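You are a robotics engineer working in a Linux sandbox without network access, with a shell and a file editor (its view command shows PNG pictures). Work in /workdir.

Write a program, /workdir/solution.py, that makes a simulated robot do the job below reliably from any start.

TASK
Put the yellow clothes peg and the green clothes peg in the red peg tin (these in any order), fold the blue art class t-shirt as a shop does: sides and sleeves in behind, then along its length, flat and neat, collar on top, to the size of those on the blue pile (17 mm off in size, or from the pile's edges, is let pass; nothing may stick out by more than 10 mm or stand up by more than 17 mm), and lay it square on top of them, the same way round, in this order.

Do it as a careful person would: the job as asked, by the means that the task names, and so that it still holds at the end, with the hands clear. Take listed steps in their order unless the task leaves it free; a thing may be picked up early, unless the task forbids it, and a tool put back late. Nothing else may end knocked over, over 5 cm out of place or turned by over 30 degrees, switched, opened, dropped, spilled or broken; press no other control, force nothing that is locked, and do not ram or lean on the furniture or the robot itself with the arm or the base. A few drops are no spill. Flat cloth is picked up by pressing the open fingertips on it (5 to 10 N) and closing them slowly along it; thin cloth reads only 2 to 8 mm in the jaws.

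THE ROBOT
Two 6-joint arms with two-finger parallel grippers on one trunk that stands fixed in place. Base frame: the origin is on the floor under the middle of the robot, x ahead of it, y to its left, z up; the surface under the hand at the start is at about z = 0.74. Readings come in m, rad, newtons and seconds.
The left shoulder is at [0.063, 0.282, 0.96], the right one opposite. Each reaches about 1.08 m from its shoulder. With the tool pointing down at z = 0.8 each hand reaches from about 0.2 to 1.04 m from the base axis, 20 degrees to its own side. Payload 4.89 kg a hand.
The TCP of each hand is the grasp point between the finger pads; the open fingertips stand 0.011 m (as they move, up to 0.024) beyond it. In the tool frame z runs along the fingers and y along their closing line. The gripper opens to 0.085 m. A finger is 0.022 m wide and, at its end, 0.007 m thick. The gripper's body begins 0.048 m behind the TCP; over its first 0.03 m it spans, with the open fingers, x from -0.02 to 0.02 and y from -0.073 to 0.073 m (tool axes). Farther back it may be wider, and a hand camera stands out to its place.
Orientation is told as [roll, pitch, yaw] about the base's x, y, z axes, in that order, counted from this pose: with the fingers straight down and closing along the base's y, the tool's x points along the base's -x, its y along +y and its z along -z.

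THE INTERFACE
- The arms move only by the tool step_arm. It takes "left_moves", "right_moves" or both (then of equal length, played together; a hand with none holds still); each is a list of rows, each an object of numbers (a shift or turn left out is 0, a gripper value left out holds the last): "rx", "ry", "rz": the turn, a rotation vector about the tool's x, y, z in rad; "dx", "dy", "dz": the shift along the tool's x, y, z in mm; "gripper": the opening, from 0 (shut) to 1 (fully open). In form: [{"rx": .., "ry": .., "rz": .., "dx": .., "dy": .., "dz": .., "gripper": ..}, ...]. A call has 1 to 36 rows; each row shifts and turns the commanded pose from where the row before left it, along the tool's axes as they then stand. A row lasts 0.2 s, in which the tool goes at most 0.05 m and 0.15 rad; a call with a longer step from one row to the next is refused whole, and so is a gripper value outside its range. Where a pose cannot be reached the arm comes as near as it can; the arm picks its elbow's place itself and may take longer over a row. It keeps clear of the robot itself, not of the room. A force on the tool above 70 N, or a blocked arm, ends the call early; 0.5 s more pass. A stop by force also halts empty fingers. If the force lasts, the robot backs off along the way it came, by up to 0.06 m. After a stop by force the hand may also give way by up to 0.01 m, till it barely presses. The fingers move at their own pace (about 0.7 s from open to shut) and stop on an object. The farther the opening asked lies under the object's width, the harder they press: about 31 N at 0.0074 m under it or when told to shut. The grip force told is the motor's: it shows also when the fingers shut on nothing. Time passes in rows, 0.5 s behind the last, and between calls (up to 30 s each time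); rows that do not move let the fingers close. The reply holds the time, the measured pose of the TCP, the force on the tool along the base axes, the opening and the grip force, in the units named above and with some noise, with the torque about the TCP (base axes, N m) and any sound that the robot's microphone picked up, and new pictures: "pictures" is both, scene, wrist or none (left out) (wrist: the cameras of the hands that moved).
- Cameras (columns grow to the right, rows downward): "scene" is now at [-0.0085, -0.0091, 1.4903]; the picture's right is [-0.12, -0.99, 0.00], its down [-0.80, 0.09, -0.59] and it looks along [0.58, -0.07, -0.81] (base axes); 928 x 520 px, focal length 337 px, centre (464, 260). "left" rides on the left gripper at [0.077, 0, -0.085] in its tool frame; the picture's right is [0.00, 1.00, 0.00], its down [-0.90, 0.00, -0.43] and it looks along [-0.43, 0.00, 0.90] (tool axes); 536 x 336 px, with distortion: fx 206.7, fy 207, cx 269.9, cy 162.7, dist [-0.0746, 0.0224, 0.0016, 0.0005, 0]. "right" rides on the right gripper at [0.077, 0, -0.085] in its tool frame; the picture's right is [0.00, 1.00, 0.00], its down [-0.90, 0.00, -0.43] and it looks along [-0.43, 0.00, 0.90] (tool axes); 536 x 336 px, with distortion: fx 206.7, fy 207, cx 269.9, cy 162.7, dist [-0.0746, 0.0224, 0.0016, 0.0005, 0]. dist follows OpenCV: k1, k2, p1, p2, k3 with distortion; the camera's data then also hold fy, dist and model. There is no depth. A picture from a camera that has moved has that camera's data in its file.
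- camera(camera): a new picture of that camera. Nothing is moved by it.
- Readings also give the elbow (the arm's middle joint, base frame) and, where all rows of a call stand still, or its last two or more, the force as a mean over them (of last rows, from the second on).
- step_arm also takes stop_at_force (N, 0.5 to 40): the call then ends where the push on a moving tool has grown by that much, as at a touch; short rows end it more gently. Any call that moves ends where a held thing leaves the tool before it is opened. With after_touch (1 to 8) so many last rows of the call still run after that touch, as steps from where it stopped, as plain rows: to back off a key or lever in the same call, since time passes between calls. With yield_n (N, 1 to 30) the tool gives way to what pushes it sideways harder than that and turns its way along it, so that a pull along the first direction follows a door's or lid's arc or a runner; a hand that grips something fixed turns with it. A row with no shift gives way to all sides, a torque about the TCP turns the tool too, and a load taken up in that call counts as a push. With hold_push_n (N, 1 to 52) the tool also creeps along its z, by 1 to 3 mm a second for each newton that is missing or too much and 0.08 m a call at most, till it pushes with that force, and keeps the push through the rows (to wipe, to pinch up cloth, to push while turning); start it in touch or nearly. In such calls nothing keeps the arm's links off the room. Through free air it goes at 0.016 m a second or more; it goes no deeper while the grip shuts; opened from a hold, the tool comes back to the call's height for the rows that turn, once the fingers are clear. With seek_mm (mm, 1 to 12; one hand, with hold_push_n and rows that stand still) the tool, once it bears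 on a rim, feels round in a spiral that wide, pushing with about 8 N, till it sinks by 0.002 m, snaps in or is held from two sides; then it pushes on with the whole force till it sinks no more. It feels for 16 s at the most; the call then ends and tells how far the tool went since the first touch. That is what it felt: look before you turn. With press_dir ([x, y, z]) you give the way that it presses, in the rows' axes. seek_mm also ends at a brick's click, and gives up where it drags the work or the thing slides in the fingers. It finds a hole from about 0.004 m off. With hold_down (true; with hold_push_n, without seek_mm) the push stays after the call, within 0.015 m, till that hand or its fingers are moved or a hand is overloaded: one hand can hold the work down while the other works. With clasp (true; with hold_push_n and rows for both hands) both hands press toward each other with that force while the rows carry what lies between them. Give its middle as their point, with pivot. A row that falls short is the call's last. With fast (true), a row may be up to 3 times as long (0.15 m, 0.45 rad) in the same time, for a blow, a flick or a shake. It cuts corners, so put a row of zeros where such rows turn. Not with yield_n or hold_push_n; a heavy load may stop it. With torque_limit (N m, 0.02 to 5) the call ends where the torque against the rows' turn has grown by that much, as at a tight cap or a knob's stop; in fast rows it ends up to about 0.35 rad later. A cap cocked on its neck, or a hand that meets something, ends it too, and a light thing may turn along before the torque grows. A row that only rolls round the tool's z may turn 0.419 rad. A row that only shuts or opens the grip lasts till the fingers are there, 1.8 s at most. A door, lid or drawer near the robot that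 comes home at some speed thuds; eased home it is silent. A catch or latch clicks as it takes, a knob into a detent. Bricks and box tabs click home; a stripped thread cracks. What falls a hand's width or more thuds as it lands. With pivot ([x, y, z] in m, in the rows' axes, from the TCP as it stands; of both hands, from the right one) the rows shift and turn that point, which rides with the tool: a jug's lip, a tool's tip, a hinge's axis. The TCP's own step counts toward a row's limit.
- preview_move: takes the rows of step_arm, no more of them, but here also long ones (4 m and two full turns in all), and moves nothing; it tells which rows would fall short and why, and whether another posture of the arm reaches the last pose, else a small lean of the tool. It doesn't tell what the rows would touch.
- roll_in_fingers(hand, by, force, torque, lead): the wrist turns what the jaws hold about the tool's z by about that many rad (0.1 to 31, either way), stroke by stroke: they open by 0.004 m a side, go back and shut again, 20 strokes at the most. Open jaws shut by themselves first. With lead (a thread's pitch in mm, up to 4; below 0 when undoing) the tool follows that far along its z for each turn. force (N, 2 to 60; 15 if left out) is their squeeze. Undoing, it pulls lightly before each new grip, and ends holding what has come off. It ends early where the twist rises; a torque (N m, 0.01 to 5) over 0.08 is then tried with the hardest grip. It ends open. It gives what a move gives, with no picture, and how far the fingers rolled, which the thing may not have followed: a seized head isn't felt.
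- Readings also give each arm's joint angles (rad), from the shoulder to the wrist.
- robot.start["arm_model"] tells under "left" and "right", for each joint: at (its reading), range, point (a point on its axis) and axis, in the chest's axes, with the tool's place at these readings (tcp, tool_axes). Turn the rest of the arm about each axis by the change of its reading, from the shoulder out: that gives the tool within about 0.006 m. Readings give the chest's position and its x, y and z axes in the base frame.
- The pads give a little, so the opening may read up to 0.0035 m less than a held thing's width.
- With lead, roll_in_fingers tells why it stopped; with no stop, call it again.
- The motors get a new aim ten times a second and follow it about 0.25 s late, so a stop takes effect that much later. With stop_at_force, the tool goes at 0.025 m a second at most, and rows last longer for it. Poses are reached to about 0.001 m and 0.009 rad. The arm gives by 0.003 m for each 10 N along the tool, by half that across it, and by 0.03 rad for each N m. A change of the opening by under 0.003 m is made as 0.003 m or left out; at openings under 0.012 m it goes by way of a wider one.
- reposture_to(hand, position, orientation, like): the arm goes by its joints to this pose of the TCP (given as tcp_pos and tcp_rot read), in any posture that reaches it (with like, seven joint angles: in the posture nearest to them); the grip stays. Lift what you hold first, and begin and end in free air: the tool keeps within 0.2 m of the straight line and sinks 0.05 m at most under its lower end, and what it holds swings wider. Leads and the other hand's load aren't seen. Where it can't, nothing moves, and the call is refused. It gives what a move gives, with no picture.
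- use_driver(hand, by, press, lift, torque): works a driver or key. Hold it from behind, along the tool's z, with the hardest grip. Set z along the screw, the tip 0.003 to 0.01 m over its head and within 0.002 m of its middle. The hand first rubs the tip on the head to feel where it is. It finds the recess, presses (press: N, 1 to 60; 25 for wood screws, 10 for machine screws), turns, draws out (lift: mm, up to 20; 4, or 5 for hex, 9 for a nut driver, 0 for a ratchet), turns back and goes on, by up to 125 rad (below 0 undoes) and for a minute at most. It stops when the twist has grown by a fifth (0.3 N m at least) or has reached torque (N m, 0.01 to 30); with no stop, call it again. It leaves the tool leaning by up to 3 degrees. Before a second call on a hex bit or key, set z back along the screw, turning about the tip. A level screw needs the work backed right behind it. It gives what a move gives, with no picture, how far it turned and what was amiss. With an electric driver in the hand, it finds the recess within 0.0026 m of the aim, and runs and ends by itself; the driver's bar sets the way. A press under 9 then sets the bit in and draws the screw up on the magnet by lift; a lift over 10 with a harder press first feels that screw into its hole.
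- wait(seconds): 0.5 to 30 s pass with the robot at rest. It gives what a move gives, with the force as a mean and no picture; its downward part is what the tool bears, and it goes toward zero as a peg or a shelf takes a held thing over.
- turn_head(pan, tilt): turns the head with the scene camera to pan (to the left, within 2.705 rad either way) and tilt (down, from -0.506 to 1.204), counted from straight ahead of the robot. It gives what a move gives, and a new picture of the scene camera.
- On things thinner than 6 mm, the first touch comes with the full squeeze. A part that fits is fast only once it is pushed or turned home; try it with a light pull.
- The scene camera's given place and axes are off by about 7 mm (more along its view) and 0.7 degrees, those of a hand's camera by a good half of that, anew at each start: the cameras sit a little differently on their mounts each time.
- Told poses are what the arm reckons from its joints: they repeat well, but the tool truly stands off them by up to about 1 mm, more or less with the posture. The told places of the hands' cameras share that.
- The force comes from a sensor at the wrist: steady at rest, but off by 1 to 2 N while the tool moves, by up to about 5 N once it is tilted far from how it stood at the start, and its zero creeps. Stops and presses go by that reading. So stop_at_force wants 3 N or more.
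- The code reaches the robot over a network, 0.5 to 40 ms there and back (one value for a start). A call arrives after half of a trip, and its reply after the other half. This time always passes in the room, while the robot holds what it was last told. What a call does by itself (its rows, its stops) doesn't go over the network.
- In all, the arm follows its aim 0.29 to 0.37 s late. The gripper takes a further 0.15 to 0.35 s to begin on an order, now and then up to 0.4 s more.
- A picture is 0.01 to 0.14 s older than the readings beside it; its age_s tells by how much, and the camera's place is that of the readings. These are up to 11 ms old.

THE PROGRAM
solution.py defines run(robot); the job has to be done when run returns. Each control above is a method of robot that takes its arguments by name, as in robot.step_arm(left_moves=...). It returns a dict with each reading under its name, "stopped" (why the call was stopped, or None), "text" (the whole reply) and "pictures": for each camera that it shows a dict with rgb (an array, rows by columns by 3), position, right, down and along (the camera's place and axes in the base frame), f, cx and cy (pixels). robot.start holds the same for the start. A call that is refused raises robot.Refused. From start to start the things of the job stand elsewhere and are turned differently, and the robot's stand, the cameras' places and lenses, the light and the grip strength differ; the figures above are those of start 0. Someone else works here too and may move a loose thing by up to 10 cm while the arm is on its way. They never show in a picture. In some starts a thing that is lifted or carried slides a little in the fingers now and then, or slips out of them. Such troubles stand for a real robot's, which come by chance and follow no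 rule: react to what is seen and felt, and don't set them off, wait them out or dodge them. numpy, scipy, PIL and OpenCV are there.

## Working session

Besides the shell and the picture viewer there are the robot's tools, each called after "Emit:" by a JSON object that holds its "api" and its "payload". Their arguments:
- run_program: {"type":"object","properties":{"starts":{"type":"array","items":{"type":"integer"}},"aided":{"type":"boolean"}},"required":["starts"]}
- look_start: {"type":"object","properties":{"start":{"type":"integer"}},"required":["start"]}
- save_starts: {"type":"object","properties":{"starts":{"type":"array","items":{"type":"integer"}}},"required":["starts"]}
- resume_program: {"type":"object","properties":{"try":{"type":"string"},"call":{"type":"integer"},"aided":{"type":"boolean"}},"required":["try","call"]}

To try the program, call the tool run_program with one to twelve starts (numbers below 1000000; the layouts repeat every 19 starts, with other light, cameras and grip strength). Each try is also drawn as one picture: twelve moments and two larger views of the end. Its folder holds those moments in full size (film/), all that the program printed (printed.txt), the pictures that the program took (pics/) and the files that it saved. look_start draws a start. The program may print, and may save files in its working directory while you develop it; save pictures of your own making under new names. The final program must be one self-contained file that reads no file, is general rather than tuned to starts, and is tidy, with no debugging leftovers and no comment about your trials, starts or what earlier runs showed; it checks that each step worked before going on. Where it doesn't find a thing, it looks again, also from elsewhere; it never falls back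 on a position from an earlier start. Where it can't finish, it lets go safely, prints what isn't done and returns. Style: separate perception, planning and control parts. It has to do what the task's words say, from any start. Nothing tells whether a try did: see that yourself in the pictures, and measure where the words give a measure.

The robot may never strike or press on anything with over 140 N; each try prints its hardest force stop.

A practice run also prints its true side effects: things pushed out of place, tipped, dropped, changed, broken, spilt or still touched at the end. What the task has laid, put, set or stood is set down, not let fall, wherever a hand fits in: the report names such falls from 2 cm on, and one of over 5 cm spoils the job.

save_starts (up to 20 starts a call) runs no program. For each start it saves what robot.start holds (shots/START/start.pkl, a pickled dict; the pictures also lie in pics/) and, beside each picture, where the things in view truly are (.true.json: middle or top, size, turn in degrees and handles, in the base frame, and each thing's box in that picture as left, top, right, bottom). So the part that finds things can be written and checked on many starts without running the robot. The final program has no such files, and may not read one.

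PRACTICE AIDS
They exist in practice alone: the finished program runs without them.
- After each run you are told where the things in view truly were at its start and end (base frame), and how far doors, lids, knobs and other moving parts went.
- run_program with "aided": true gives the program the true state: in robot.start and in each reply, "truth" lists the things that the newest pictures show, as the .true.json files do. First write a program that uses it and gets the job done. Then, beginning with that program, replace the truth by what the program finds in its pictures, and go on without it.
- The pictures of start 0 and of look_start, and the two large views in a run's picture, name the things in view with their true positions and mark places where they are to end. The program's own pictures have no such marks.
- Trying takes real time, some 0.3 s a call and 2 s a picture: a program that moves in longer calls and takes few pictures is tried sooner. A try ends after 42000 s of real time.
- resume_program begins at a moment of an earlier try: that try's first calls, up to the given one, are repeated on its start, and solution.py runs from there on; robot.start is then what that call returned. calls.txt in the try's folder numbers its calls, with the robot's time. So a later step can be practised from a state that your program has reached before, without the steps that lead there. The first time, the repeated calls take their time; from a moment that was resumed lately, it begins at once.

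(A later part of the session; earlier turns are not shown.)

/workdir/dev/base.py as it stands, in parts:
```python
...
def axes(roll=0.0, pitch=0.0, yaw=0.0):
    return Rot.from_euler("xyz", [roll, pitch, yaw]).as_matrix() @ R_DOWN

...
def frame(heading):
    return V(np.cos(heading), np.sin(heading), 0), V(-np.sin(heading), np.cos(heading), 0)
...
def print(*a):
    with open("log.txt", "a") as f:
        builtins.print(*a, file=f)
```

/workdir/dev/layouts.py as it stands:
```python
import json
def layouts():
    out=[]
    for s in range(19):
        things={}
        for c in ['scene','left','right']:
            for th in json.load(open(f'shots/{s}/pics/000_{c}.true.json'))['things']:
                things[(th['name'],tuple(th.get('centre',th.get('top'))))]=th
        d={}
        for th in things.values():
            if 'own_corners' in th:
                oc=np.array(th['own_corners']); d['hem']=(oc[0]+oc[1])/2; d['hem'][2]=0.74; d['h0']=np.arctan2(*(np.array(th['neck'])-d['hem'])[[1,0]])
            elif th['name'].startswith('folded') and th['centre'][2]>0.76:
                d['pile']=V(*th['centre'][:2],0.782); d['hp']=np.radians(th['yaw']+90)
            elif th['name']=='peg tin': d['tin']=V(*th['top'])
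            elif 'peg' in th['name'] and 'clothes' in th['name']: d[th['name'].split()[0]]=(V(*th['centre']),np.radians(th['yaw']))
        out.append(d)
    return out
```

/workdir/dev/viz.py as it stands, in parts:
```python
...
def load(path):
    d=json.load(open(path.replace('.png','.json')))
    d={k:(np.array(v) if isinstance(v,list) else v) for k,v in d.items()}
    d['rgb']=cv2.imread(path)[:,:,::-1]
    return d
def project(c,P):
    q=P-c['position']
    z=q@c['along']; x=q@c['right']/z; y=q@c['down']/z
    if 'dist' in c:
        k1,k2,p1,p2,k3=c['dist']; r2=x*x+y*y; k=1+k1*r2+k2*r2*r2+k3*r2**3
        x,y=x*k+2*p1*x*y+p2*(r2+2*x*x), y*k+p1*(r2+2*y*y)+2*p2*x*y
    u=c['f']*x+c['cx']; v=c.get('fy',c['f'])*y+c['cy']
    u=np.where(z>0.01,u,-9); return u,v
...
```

View /workdir/view/a.png

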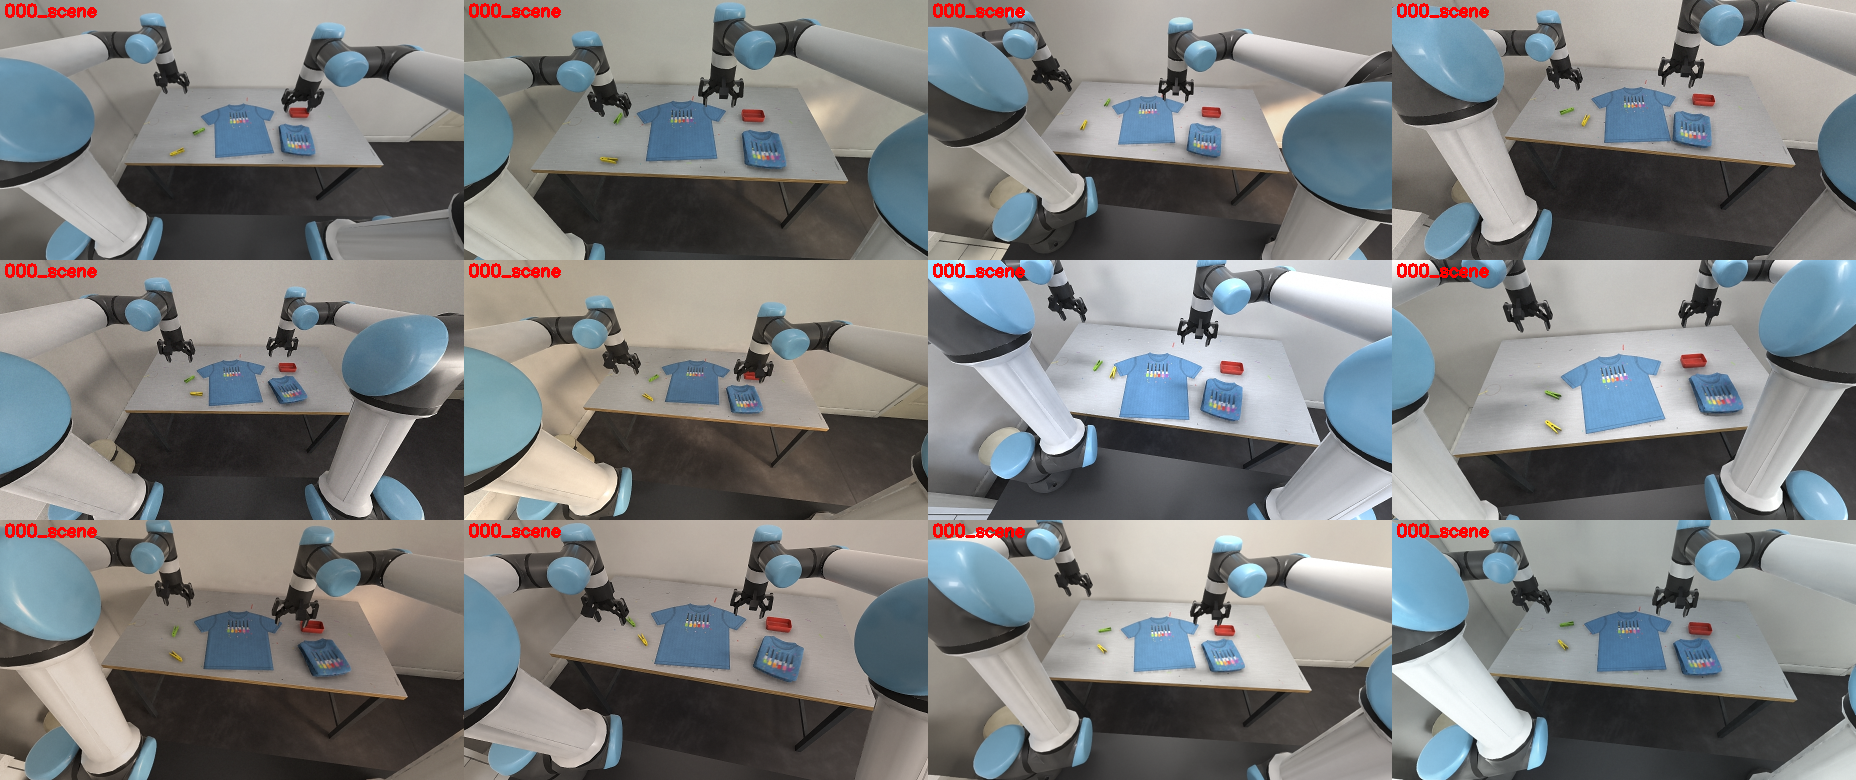

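```bash
mkdir -p /workdir/src && cd /workdir/src && cat > 1_geometry.py <<'E'
"""Put the two clothes pegs in their tin, fold the t-shirt and lay it on the pile.

The shirt is folded in two moves of both hands.  Pinched along its left fold line, it is
lifted and laid down in a Z, which tucks both sides in behind.  The strip that this leaves
is pinched across its middle, so that it hangs doubled, and is laid collar up on the pile.

Lengths are in metres and angles in radians, in the robot's base frame.
"""
import itertools
from collections import namedtuple

import cv2
import numpy as np
from scipy.optimize import least_squares
from scipy.spatial.transform import Rotation

# ======================================================================================
# Geometry
# ======================================================================================

SIDES = ("left", "right")
TABLE = 0.74
UP = np.array([0.0, 0.0, 1.0])
FINGERS_DOWN = np.diag([-1.0, 1.0, -1.0])
deg = np.radians

Pose = namedtuple("Pose", "tcp axes grip", defaults=(None,))


class Trouble(Exception):
    """A step of the job cannot be done."""


def rotation(vector):
    return Rotation.from_rotvec(vector).as_matrix()


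def direction(heading):
    return np.array([np.cos(heading), np.sin(heading), 0.0])


def heading_of(vector):
    return np.arctan2(vector[1], vector[0])


class Place:
    """A level rectangle: its middle, the heading of its length, and its size."""

    def __init__(self, middle, heading=0.0, length=0.0, width=0.0):
        self.middle = np.array(middle, float)
        self.heading, self.length, self.width = heading, length, width
        self.ahead, self.left = direction(heading), direction(heading + np.pi / 2)

    def at(self, ahead=0.0, left=0.0, up=0.0):
        ahead, left, up = (np.asarray(x, float)[..., None] for x in (ahead, left, up))
        return self.middle + ahead * self.ahead + left * self.left + up * UP

    def local(self, points):
        offset = np.asarray(points) - self.middle
        return offset @ self.ahead, offset @ self.left

    def shifted(self, ahead=0.0, left=0.0, up=0.0):
        return Place(self.at(ahead, left, up), self.heading, self.length, self.width)

    def toward(self, other, share):
        return Place(self.middle + share * (other.middle - self.middle),
                     self.heading + share * (other.heading - self.heading))

    def rim(self, count=2):
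        """Points round the rectangle, so many to a side."""
        run, end = np.linspace(-0.5, 0.5, count), np.full(count, 0.5)
        return self.at(np.r_[run, run, end, -end] * self.length, np.r_[end, -end, run, run] * self.width)

    def distance(self, points):
        """How far points lie outside the rectangle, seen from above (below 0: inside)."""
        ahead, left = self.local(points)
        ahead, left = abs(ahead) - self.length / 2, abs(left) - self.width / 2
        return np.where((ahead > 0) & (left > 0), np.hypot(ahead, left), np.maximum(ahead, left))

    def apart(self, other):
        return np.linalg.norm((self.middle - other.middle)[:2])


E
cat > 2_perception.py <<'E'
# ======================================================================================
# Perception
# ======================================================================================

# Hue range (degrees) and least saturation of the colours that matter.
COLOURS = {"blue": (185, 230, 0.25), "yellow": (38, 65, 0.42), "green": (67, 120, 0.33), "red": (-20, 20, 0.45)}
WORK_AREA = Place((0.75, 0.0, TABLE), 0.0, 0.95, 1.5)
CLOTH = 0.004
PEG_LENGTH, PEG_HEIGHT = 0.08, 0.016
TIN_LENGTH, TIN_WIDTH, TIN_HEIGHT, TIN_FLOOR = 0.12, 0.07, 0.035, 0.004

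# Rough outlines (ahead, left) to search for; the true sizes are measured afterwards.
HALF_SHIRT = [(-0.22, 0.165), (0.04, 0.165), (0.03, 0.205), (0.125, 0.255), (0.19, 0.145), (0.22, 0.05)]
HALF_PILE = [(-0.115, 0.095), (0.115, 0.095)]

Shirt = namedtuple("Shirt", "body sleeves")


class View:
    """A picture with its camera, which `mount` shifts and turns from where it is said to be."""

    def __init__(self, picture, mount=np.zeros(6)):
        told = np.array([picture[axis] for axis in ("right", "down", "along")], float).T
        self.picture = picture
        self.position = np.array(picture["position"], float) + told @ mount[:3]
        self.axes = told @ rotation(mount[3:])
        self.lens = np.array([[picture["f"], 0, picture["cx"]], [0, picture.get("fy", picture["f"]), picture["cy"]], [0, 0, 1]], float)
        self.distortion = np.array(picture.get("dist", np.zeros(5)), float)
        self.rgb = np.asarray(picture["rgb"])

    def project(self, points):
        """Pixels of points; those that the camera cannot see land outside the picture."""
        x, y, z = np.moveaxis((points - self.position) @ self.axes, -1, 0)
        x, y = x / np.maximum(z, 1e-6), y / np.maximum(z, 1e-6)
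        r2 = np.minimum(x * x + y * y, 9.0)
        k1, k2, p1, p2, k3 = self.distortion
        gain = 1 + r2 * (k1 + r2 * (k2 + r2 * k3))
        bent = np.stack([x * gain + 2 * p1 * x * y + p2 * (r2 + 2 * x * x),
                         y * gain + 2 * p2 * x * y + p1 * (r2 + 2 * y * y)], -1)
        return np.where((r2 < 9.0)[..., None], bent * self.lens.diagonal()[:2] + self.lens[:2, 2], -10.0)

    def lift(self, pixels, height):
        """The points at a given height that these pixels show."""
        flat = cv2.undistortPoints(np.asarray(pixels, float).reshape(-1, 1, 2), self.lens, self.distortion)[:, 0]
        rays = np.c_[flat, np.ones(len(flat))] @ self.axes.T
        return self.position + rays * ((height - self.position[2]) / rays[:, 2:])

    def sample(self, image, grid, outside=0.0):
        pixels = self.project(grid).astype(np.float32)
        return cv2.remap(image.astype(np.float32), pixels, None, cv2.INTER_LINEAR, borderValue=outside)

    def mask(self, colour):
        low, high, least = COLOURS[colour]
        hue, saturation, value = cv2.split(cv2.cvtColor(self.rgb.astype(np.float32) / 255, cv2.COLOR_RGB2HSV))
        return ((hue - low) % 360 < high - low) & (saturation > least) & (value > 0.12)

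    def unhidden(self, image):
        """A hand camera's image, not a number where the hand's own fingers may show."""
        rows, columns = np.indices(image.shape)
        below = rows - 0.53 * image.shape[0]
        fingers = (below > 0) & (abs(columns - self.lens[0, 2]) < 0.235 * image.shape[1] + below / 2)
        return np.where(fingers, np.nan, image)

    def grey(self):
        return self.unhidden(self.rgb.mean(axis=2))

    def blueness(self):
        red, blue = self.rgb[..., 0].astype(float), self.rgb[..., 2].astype(float)
        return self.unhidden((blue - red) / (blue + red + 20))


def chart(place, cell):
    """A grid of points over a place: rows run along its length, columns across."""
    ahead, left = (np.arange(-size / 2, size / 2, cell) for size in (place.length, place.width))
    return place.at(ahead[:, None], left[None, :])


def patches(view, colour, height, cell=0.002):
    """The connected patches of a colour, each as its points and its area, largest first."""
    grid = chart(Place((*WORK_AREA.middle[:2], height), 0.0, WORK_AREA.length, WORK_AREA.width), cell)
    mask = (view.sample(view.mask(colour), grid) > 0.4).astype(np.uint8)
    mask = cv2.morphologyEx(mask, cv2.MORPH_CLOSE, np.ones((3, 3), np.uint8))
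    count, labels, stats, _ = cv2.connectedComponentsWithStats(mask)
    order = sorted(range(1, count), key=lambda label: -stats[label, cv2.CC_STAT_AREA])[:8]
    return [(grid[labels == label], stats[label, cv2.CC_STAT_AREA] * cell ** 2) for label in order]


def bounds(points, heading):
    """The rectangle of that heading round some points."""
    first = Place(points[0], heading)
    ahead, left = first.local(points)
    middle = first.at((ahead.max() + ahead.min()) / 2, (left.max() + left.min()) / 2)
    return Place(middle, heading, np.ptp(ahead), np.ptp(left))


def find_peg(view, colour, height=TABLE + 0.7 * PEG_HEIGHT):
    """The patch of that colour with the shape of a peg, or None."""
    for points, area in patches(view, colour, height):
        if area > 4e-4:
            peg = bounds(points, heading_of(np.linalg.eigh(np.cov(points[:, :2].T))[1][:, 1]))
            if 0.65 < peg.length / PEG_LENGTH < 1.45 and peg.width < 0.05:
                return peg
    return None


def share_within(view, colour, place, margin):
    """The area of a colour over a place, and what share that is of all of it close by."""
    found = [(points, area) for points, area in patches(view, colour, place.middle[2])
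             if area > 1e-4 and place.distance(points).min() < margin]
    total = sum(area for _, area in found)
    inside = sum(area * np.mean(place.distance(points) < margin) for points, area in found)
    return inside, inside / max(total, 1e-9)


def find_tin(view):
    """The rim of the red tin, or None.  What lies in it or before it may cut it into parts."""
    parts = [points for points, area in patches(view, "red", TABLE + TIN_HEIGHT) if area > 5e-4]
    if not parts:
        return None
    points = np.vstack([part for part in parts if np.linalg.norm(part.mean(0) - parts[0].mean(0)) < 0.07])
    _, (first, second), angle = cv2.minAreaRect(points[:, :2].astype(np.float32) * 1000)
    tin = bounds(points, deg(angle if first > second else angle + 90))
    return tin if 0.8 < tin.length / TIN_LENGTH < 1.4 and 0.75 < tin.width / TIN_WIDTH < 1.7 else None


def match_outline(mask, grid, half_outline, cell):
    """Where a symmetric outline fits a charted mask best, with its polygon there, or None."""
    half = np.array(half_outline)
    outline = np.vstack([half, half[::-1] * (1, -1)])
    reach = int(np.linalg.norm(outline, axis=1).max() / cell) + 6
    padded = np.pad(mask.astype(np.float32), reach)
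    best = (0.7, None)
    for heading in deg(np.arange(-42, 43, 3)):
        corners = Place((0, 0, 0), heading).at(*outline.T)[:, 1::-1] / cell + reach
        shape = cv2.fillPoly(np.zeros((2 * reach + 1,) * 2, np.float32), [corners.round().astype(np.int32)], 1.0)
        border = cv2.dilate(shape, np.ones((9, 9), np.uint8)) - shape
        scores = cv2.matchTemplate(padded, (shape - border) / shape.sum(), cv2.TM_CCORR)
        if scores.max() > best[0]:
            spot = grid[np.unravel_index(scores.argmax(), scores.shape)]
            best = (scores.max(), Place(spot, heading, np.ptp(half[:, 0]), 2 * half[0, 1]))
    return best[1] and (best[1], best[1].at(*outline.T))


def find_shirts(view, cell=0.005):
    """Roughly where the open shirt and the pile lie; None for one that does not show."""
    grid = chart(WORK_AREA, cell)
    mask = (view.sample(view.mask("blue"), grid) > 0.5).astype(np.uint8)
    mask = cv2.morphologyEx(mask, cv2.MORPH_CLOSE, np.ones((3, 3), np.uint8))
    cv2.drawContours(mask, cv2.findContours(mask, cv2.RETR_EXTERNAL, cv2.CHAIN_APPROX_SIMPLE)[0], -1, 1, -1)
    shirt = match_outline(mask, grid, HALF_SHIRT, cell)
    if shirt:
        cv2.fillPoly(mask, [((shirt[1] - grid[0, 0])[:, 1::-1] / cell).round().astype(np.int32)], 0)
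    pile = match_outline(mask, grid, HALF_PILE, cell)
    if pile:
        top = view.lift(view.project(pile[0].middle), TABLE + 0.025)[0]
        pile = Place(top, pile[0].heading, pile[0].length, pile[0].width)
    return shirt and shirt[0], pile


def edge_points(views, guesses, outward, search):
    """Where blue cloth gives way to the table, looking outward from within `search` of guesses."""
    cell, span = 0.001, 5
    steps = np.arange(-search - span * cell, search + span * cell, cell)
    found = []
    for view in views:
        profiles = view.sample(view.blueness(), guesses[:, None] + steps[:, None] * outward, np.nan)
        for guess, profile in zip(guesses, profiles):
            means = np.convolve(profile, np.ones(span) / span, "valid")
            inner, outer = means[:-span], means[span:]
            drop = np.where((inner > 0.17) & (outer < 0.6 * inner) & (outer > -0.15), inner - outer, 0.0)
            if drop.max() > 0.1:
                peak = np.flatnonzero(drop > 0.7 * drop.max())
                peak = peak[peak < peak[0] + 2 * span]
                found.append(guess + (np.average(steps[peak + span], weights=drop[peak]) - cell / 2) * outward)
    return np.array(found).reshape(-1, 3)


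def measure_cloth(views, guess, search, sides_until=0.38):
    """The rectangle of a cloth with its collar ahead, from its near edge and sides, or None.

    The sides count up to `sides_until` of the length beyond the middle."""
    place = guess
    for search in (search, 0.018):
        along = np.linspace(-0.42, sides_until, 20) * place.length
        across = np.linspace(-0.38, 0.38, 20) * place.width
        edges = (edge_points(views, place.at(-place.length / 2, across), -place.ahead, search),
                 edge_points(views, place.at(along, place.width / 2), place.left, search),
                 edge_points(views, place.at(along, -place.width / 2), -place.left, search))
        if min(map(len, edges)) < 6:
            return None

        def offsets(heading):
            trial = Place(place.middle, heading)
            return trial.local(edges[0])[0], trial.local(edges[1])[1], trial.local(edges[2])[1]

        def scatter(heading):
            return sum(np.minimum(abs(part - np.median(part)), 0.008).sum() for part in offsets(heading))

        heading = min(place.heading + deg(np.arange(-9, 9, 0.2)), key=scatter)
        near, left, right = map(np.median, offsets(heading))
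        middle = Place(place.middle, heading).at(near + place.length / 2, (left + right) / 2)
        place = Place(middle, heading, place.length, left - right)
    collar = edge_points(views, place.at(place.length / 2, np.linspace(-0.075, 0.075, 50)), place.ahead, 0.035)
    if len(collar) < 15:
        return None
    length = np.percentile(place.local(collar)[0], 97) + place.length / 2
    return Place(place.at((length - place.length) / 2), place.heading, length, place.width)


def measure_shirt(views, guess):
    """The open shirt's body and the span of its sleeves, or None."""
    body = measure_cloth(views, guess, 0.035, sides_until=0.02)
    if body is None:
        return None
    along = np.linspace(0.17, 0.32, 30) * body.length
    cuffs = np.vstack([edge_points(views, body.at(along, sign * 0.74 * body.width), sign * body.left, 0.035)
                       for sign in (1, -1)])
    if len(cuffs) < 10:
        return None
    return Shirt(body, np.percentile(abs(body.local(cuffs)[1]), 96))


def measure_height(views, place):
    """The height at which two views of a patterned top agree best."""
    def likeness(height):
        grid = chart(Place((*place.middle[:2], height), place.heading, 0.11, 0.11), 0.0015)
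        first, second = (view.sample(view.grey(), grid, np.nan) for view in views)
        seen = np.isfinite(first + second)
        return np.corrcoef(first[seen], second[seen])[0, 1] if seen.mean() > 0.5 else -1.0

    return max(np.arange(TABLE + 0.01, TABLE + 0.12, 0.001), key=likeness)


def track_pattern(views, place, cell=0.001, patch=9, search=16):
    """The pixels in each view of marks on a level pattern that all the views show."""
    grid = chart(place, cell)
    charts = [np.nan_to_num(view.sample(view.grey(), grid, np.nan)) for view in views]
    wide = patch + search
    shown = np.pad(np.all(np.array(charts) > 0, axis=0)[1:-1, 1:-1], 1).astype(np.uint8)
    inner = cv2.erode(shown, np.ones((2 * wide + 1,) * 2, np.uint8))
    marks = cv2.goodFeaturesToTrack(charts[0], 80, 0.03, 8, mask=inner, blockSize=5)
    tracks = []
    for column, row in [] if marks is None else marks[:, 0].astype(int):
        template = charts[0][row - patch:row + patch + 1, column - patch:column + patch + 1]
        track = []
        for view, image in zip(views, charts):
            scores = cv2.matchTemplate(image[row - wide:row + wide + 1, column - wide:column + wide + 1],
                                       template, cv2.TM_CCOEFF_NORMED)
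            weights = np.maximum(scores - scores.max() + 0.08, 0)
            cells = np.argwhere(weights > 0)
            if scores.max() > 0.8 and np.ptp(cells, axis=0).max() < 8:
                ahead, left = (np.average(cells, axis=0, weights=weights[weights > 0]) - search) * cell
                track.append(view.project(grid[row, column] + ahead * place.ahead + left * place.left))
        if len(track) == len(views):
            tracks.append(track)
    return np.array(tracks)


def calibrate(pictures, pattern):
    """The offset of a hand camera on its mount that makes its pictures of a pattern agree."""
    tracks = track_pattern([View(picture) for picture in pictures], pattern)
    if len(tracks) < 10:
        return np.zeros(6)
    usual = np.array([0.004] * 3 + [0.006] * 3)

    def misfit(scaled):
        points = np.array([View(picture, scaled * usual).lift(tracks[:, index], pattern.middle[2])
                           for index, picture in enumerate(pictures)])
        return np.r_[(points - points.mean(0))[..., :2].ravel() / 0.0006, scaled]

    scaled = least_squares(misfit, np.zeros(6), loss="soft_l1", diff_step=1e-3).x
    return scaled * usual if abs(scaled).max() < 4 else np.zeros(6)


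E
cd /workdir && cat src/1_geometry.py src/2_perception.py > /tmp/per.py && cat > /tmp/t.py <<'E'
import sys,glob,pickle,time; sys.path.insert(0,'/tmp')
import per as P, numpy as np
exec(open('dev/base.py').read().split('import builtins')[0]); exec(open('dev/layouts.py').read())
L=layouts()
def f(p,t,h=None,mod=360):
    if p is None: return '   ----   '
    s='%4d%4d'%tuple((p.middle-t)[:2]*1000)
    if h is not None: s+='%3d'%((np.degrees(p.heading-h)+mod/2)%mod-mod/2)
    return s
for d in sorted(glob.glob('shots/*'),key=lambda d:int(d[6:]))[:31]:
    s=int(d[6:]); l=L[s%19]; st=pickle.load(open(d+'/start.pkl','rb')); v=P.View(st['pictures']['scene']); t=time.time()
    sh,pi=P.find_shirts(v); tin=P.find_tin(v)
    print('%3d'%s,'shirt',f(sh,l['hem']+0.22*frame(l['h0'])[0],l['h0']),'pile',f(pi,l['pile'],l['hp']),'tin',f(tin,l['tin'],np.pi/2,180),*[c[0]+f(P.find_peg(v,c),l[c][0],l[c][1],180) for c in('yellow','green')],'%.2f'%(time.time()-t))
print(st['pictures']['left'].keys())
E
python3 /tmp/t.py
```

```text
  0 shirt   -4   5  0 pile  -10   6  4 tin  -21  15  0 y  -5   8 -1 g -11   3  2 0.34
  1 shirt  -24  -4  0 pile  -28   0 -1 tin  -40   5  0 y -19 -10 -1 g -23 -10  1 0.22
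  2 shirt    0 -15  1 pile   -1 -14  2 tin  -11  -9  0 y  -3 -17 -2 g  -8 -18 -1 0.22
  3 shirt  -37   2  1 pile  -41  21 -3 tin  -61  23  0 y -23  -1 -3 g -34  -7  2 0.23
  4 shirt   15   0  0 pile   11   3  0 tin    3   5  0 y  13   4  3 g  15   7 -1 0.22
  5 shirt    9  -3  1 pile    4   3  1 tin   -1   1  0 y   4  -9  3 g   3  -6  2 0.23
  6 shirt   -4 -11  0 pile   -3 -13 -4 tin  -11  -8  0 y -12 -19  1 g -15 -19  2 0.22
  7 shirt   19   2  0 pile   15   0 -4 tin    9   0  0 y  10   4  1 g  13   4  1 0.23
  8 shirt    5  -4  0 pile    0  -1 -3 tin  -12   4  0 y   6  -6 -3 g   4  -7  2 0.22
  9 shirt  -20   3  0 pile  -17   2  1 tin  -42  21  2 y -18  -4  0 g -23  -5  1 0.22
 10 shirt   -9  10  0 pile  -11  13 -1 tin  -27  23  0 y  -3   4  1 g -10   4  0 0.24
 11 shirt   10  15  0 pile    7  17  0 tin   -5  24  0 y   5   8  0 g   2   9  1 0.22
 12 shirt    0   5  0 pile    0  11 -2 tin  -11  15  0 y   0   3  0 g  -3   0  0 0.22
 13 shirt    0   0  0 pile   -3   3 -1 tin  -14   2 -3 y  -4  -2  0 g  -4  -1 -4 0.23
 14 shirt   13  -4  0 pile   10  -2 -3 tin    2   0  0 y   9   0  0 g   5  -2  0 0.22
 15 shirt    0   0  0 pile   -2   2 -1 tin  -10   8  0 y  -2   3  0 g  -3   1 -1 0.22
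 16 shirt   -4  10  0 pile   -4  15 -1 tin  -19  21  0 y  -2   8 -1 g  -5   9  2 0.22
 17 shirt    3   1  1 pile   -5   0 -1 tin  -11   1 -2 y  -1   3 -1 g   5   9  0 0.23
 18 shirt   10   0  0 pile   -3   1  0 tin  -11  -1  0 y   9  -2 -1 g   9  -2 -4 0.22
 21 shirt    0 -10  1 pile   -1 -13  2 tin  -12  -6  0 y  -3  -8 -1 g  -6 -10 -2 0.24
 32 shirt   -5  -5  0 pile  -13  -1 -1 tin  -31   2  0 y  -6 -15  0 g  -7 -13 -4 0.23
 40 shirt    0 -15  1 pile   -6 -13  2 tin  -16  -8 -2 y   0 -12 -2 g  -3 -16 -2 0.23
 51 shirt   14   4  0 pile    0   3 -1 tin   -8   4  0 y   6   7  1 g  11  10 -3 0.24
 59 shirt  -15 -10  1 pile  -16  -8  2 tin  -26  -1  0 y -12 -12 -1 g -17 -14 -2 0.23
 70 shirt    9   0  0 pile   -4   3 -4 tin  -14   1  0 y   6   0  0 g   9   4 -3 0.24
 78 shirt  -20 -10  1 pile  -21  -3  2 tin  -36   4  0 y -17 -13 -1 g -22 -14 -2 0.23
 89 shirt  -10   0  0 pile   -8   7 -1 tin  -29  10 -3 y  -9 -10  0 g -14  -9 -2 0.22
 97 shirt  -10   4  1 pile  -16  10 -1 tin  -33  16  0 y  -7   0  0 g -12  -3 -3 0.23
108 shirt   -5  -5  0 pile  -13   2 -4 tin  -29   3  0 y  -5 -11  0 g  -7 -10 -3 0.23
116 shirt  -10   4  1 pile  -16  10  2 tin  -30  15  0 y -13   1 -1 g -16   1 -1 0.23
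127 shirt   24   9  0 pile    5  -1 -4 tin    7  -3  0 y  17  11  0 g  24  15 -4 0.23
dict_keys(['position', 'right', 'down', 'along', 'f', 'cx', 'cy', 'fy', 'dist', 'model', 'age_s', 'rgb'])
```

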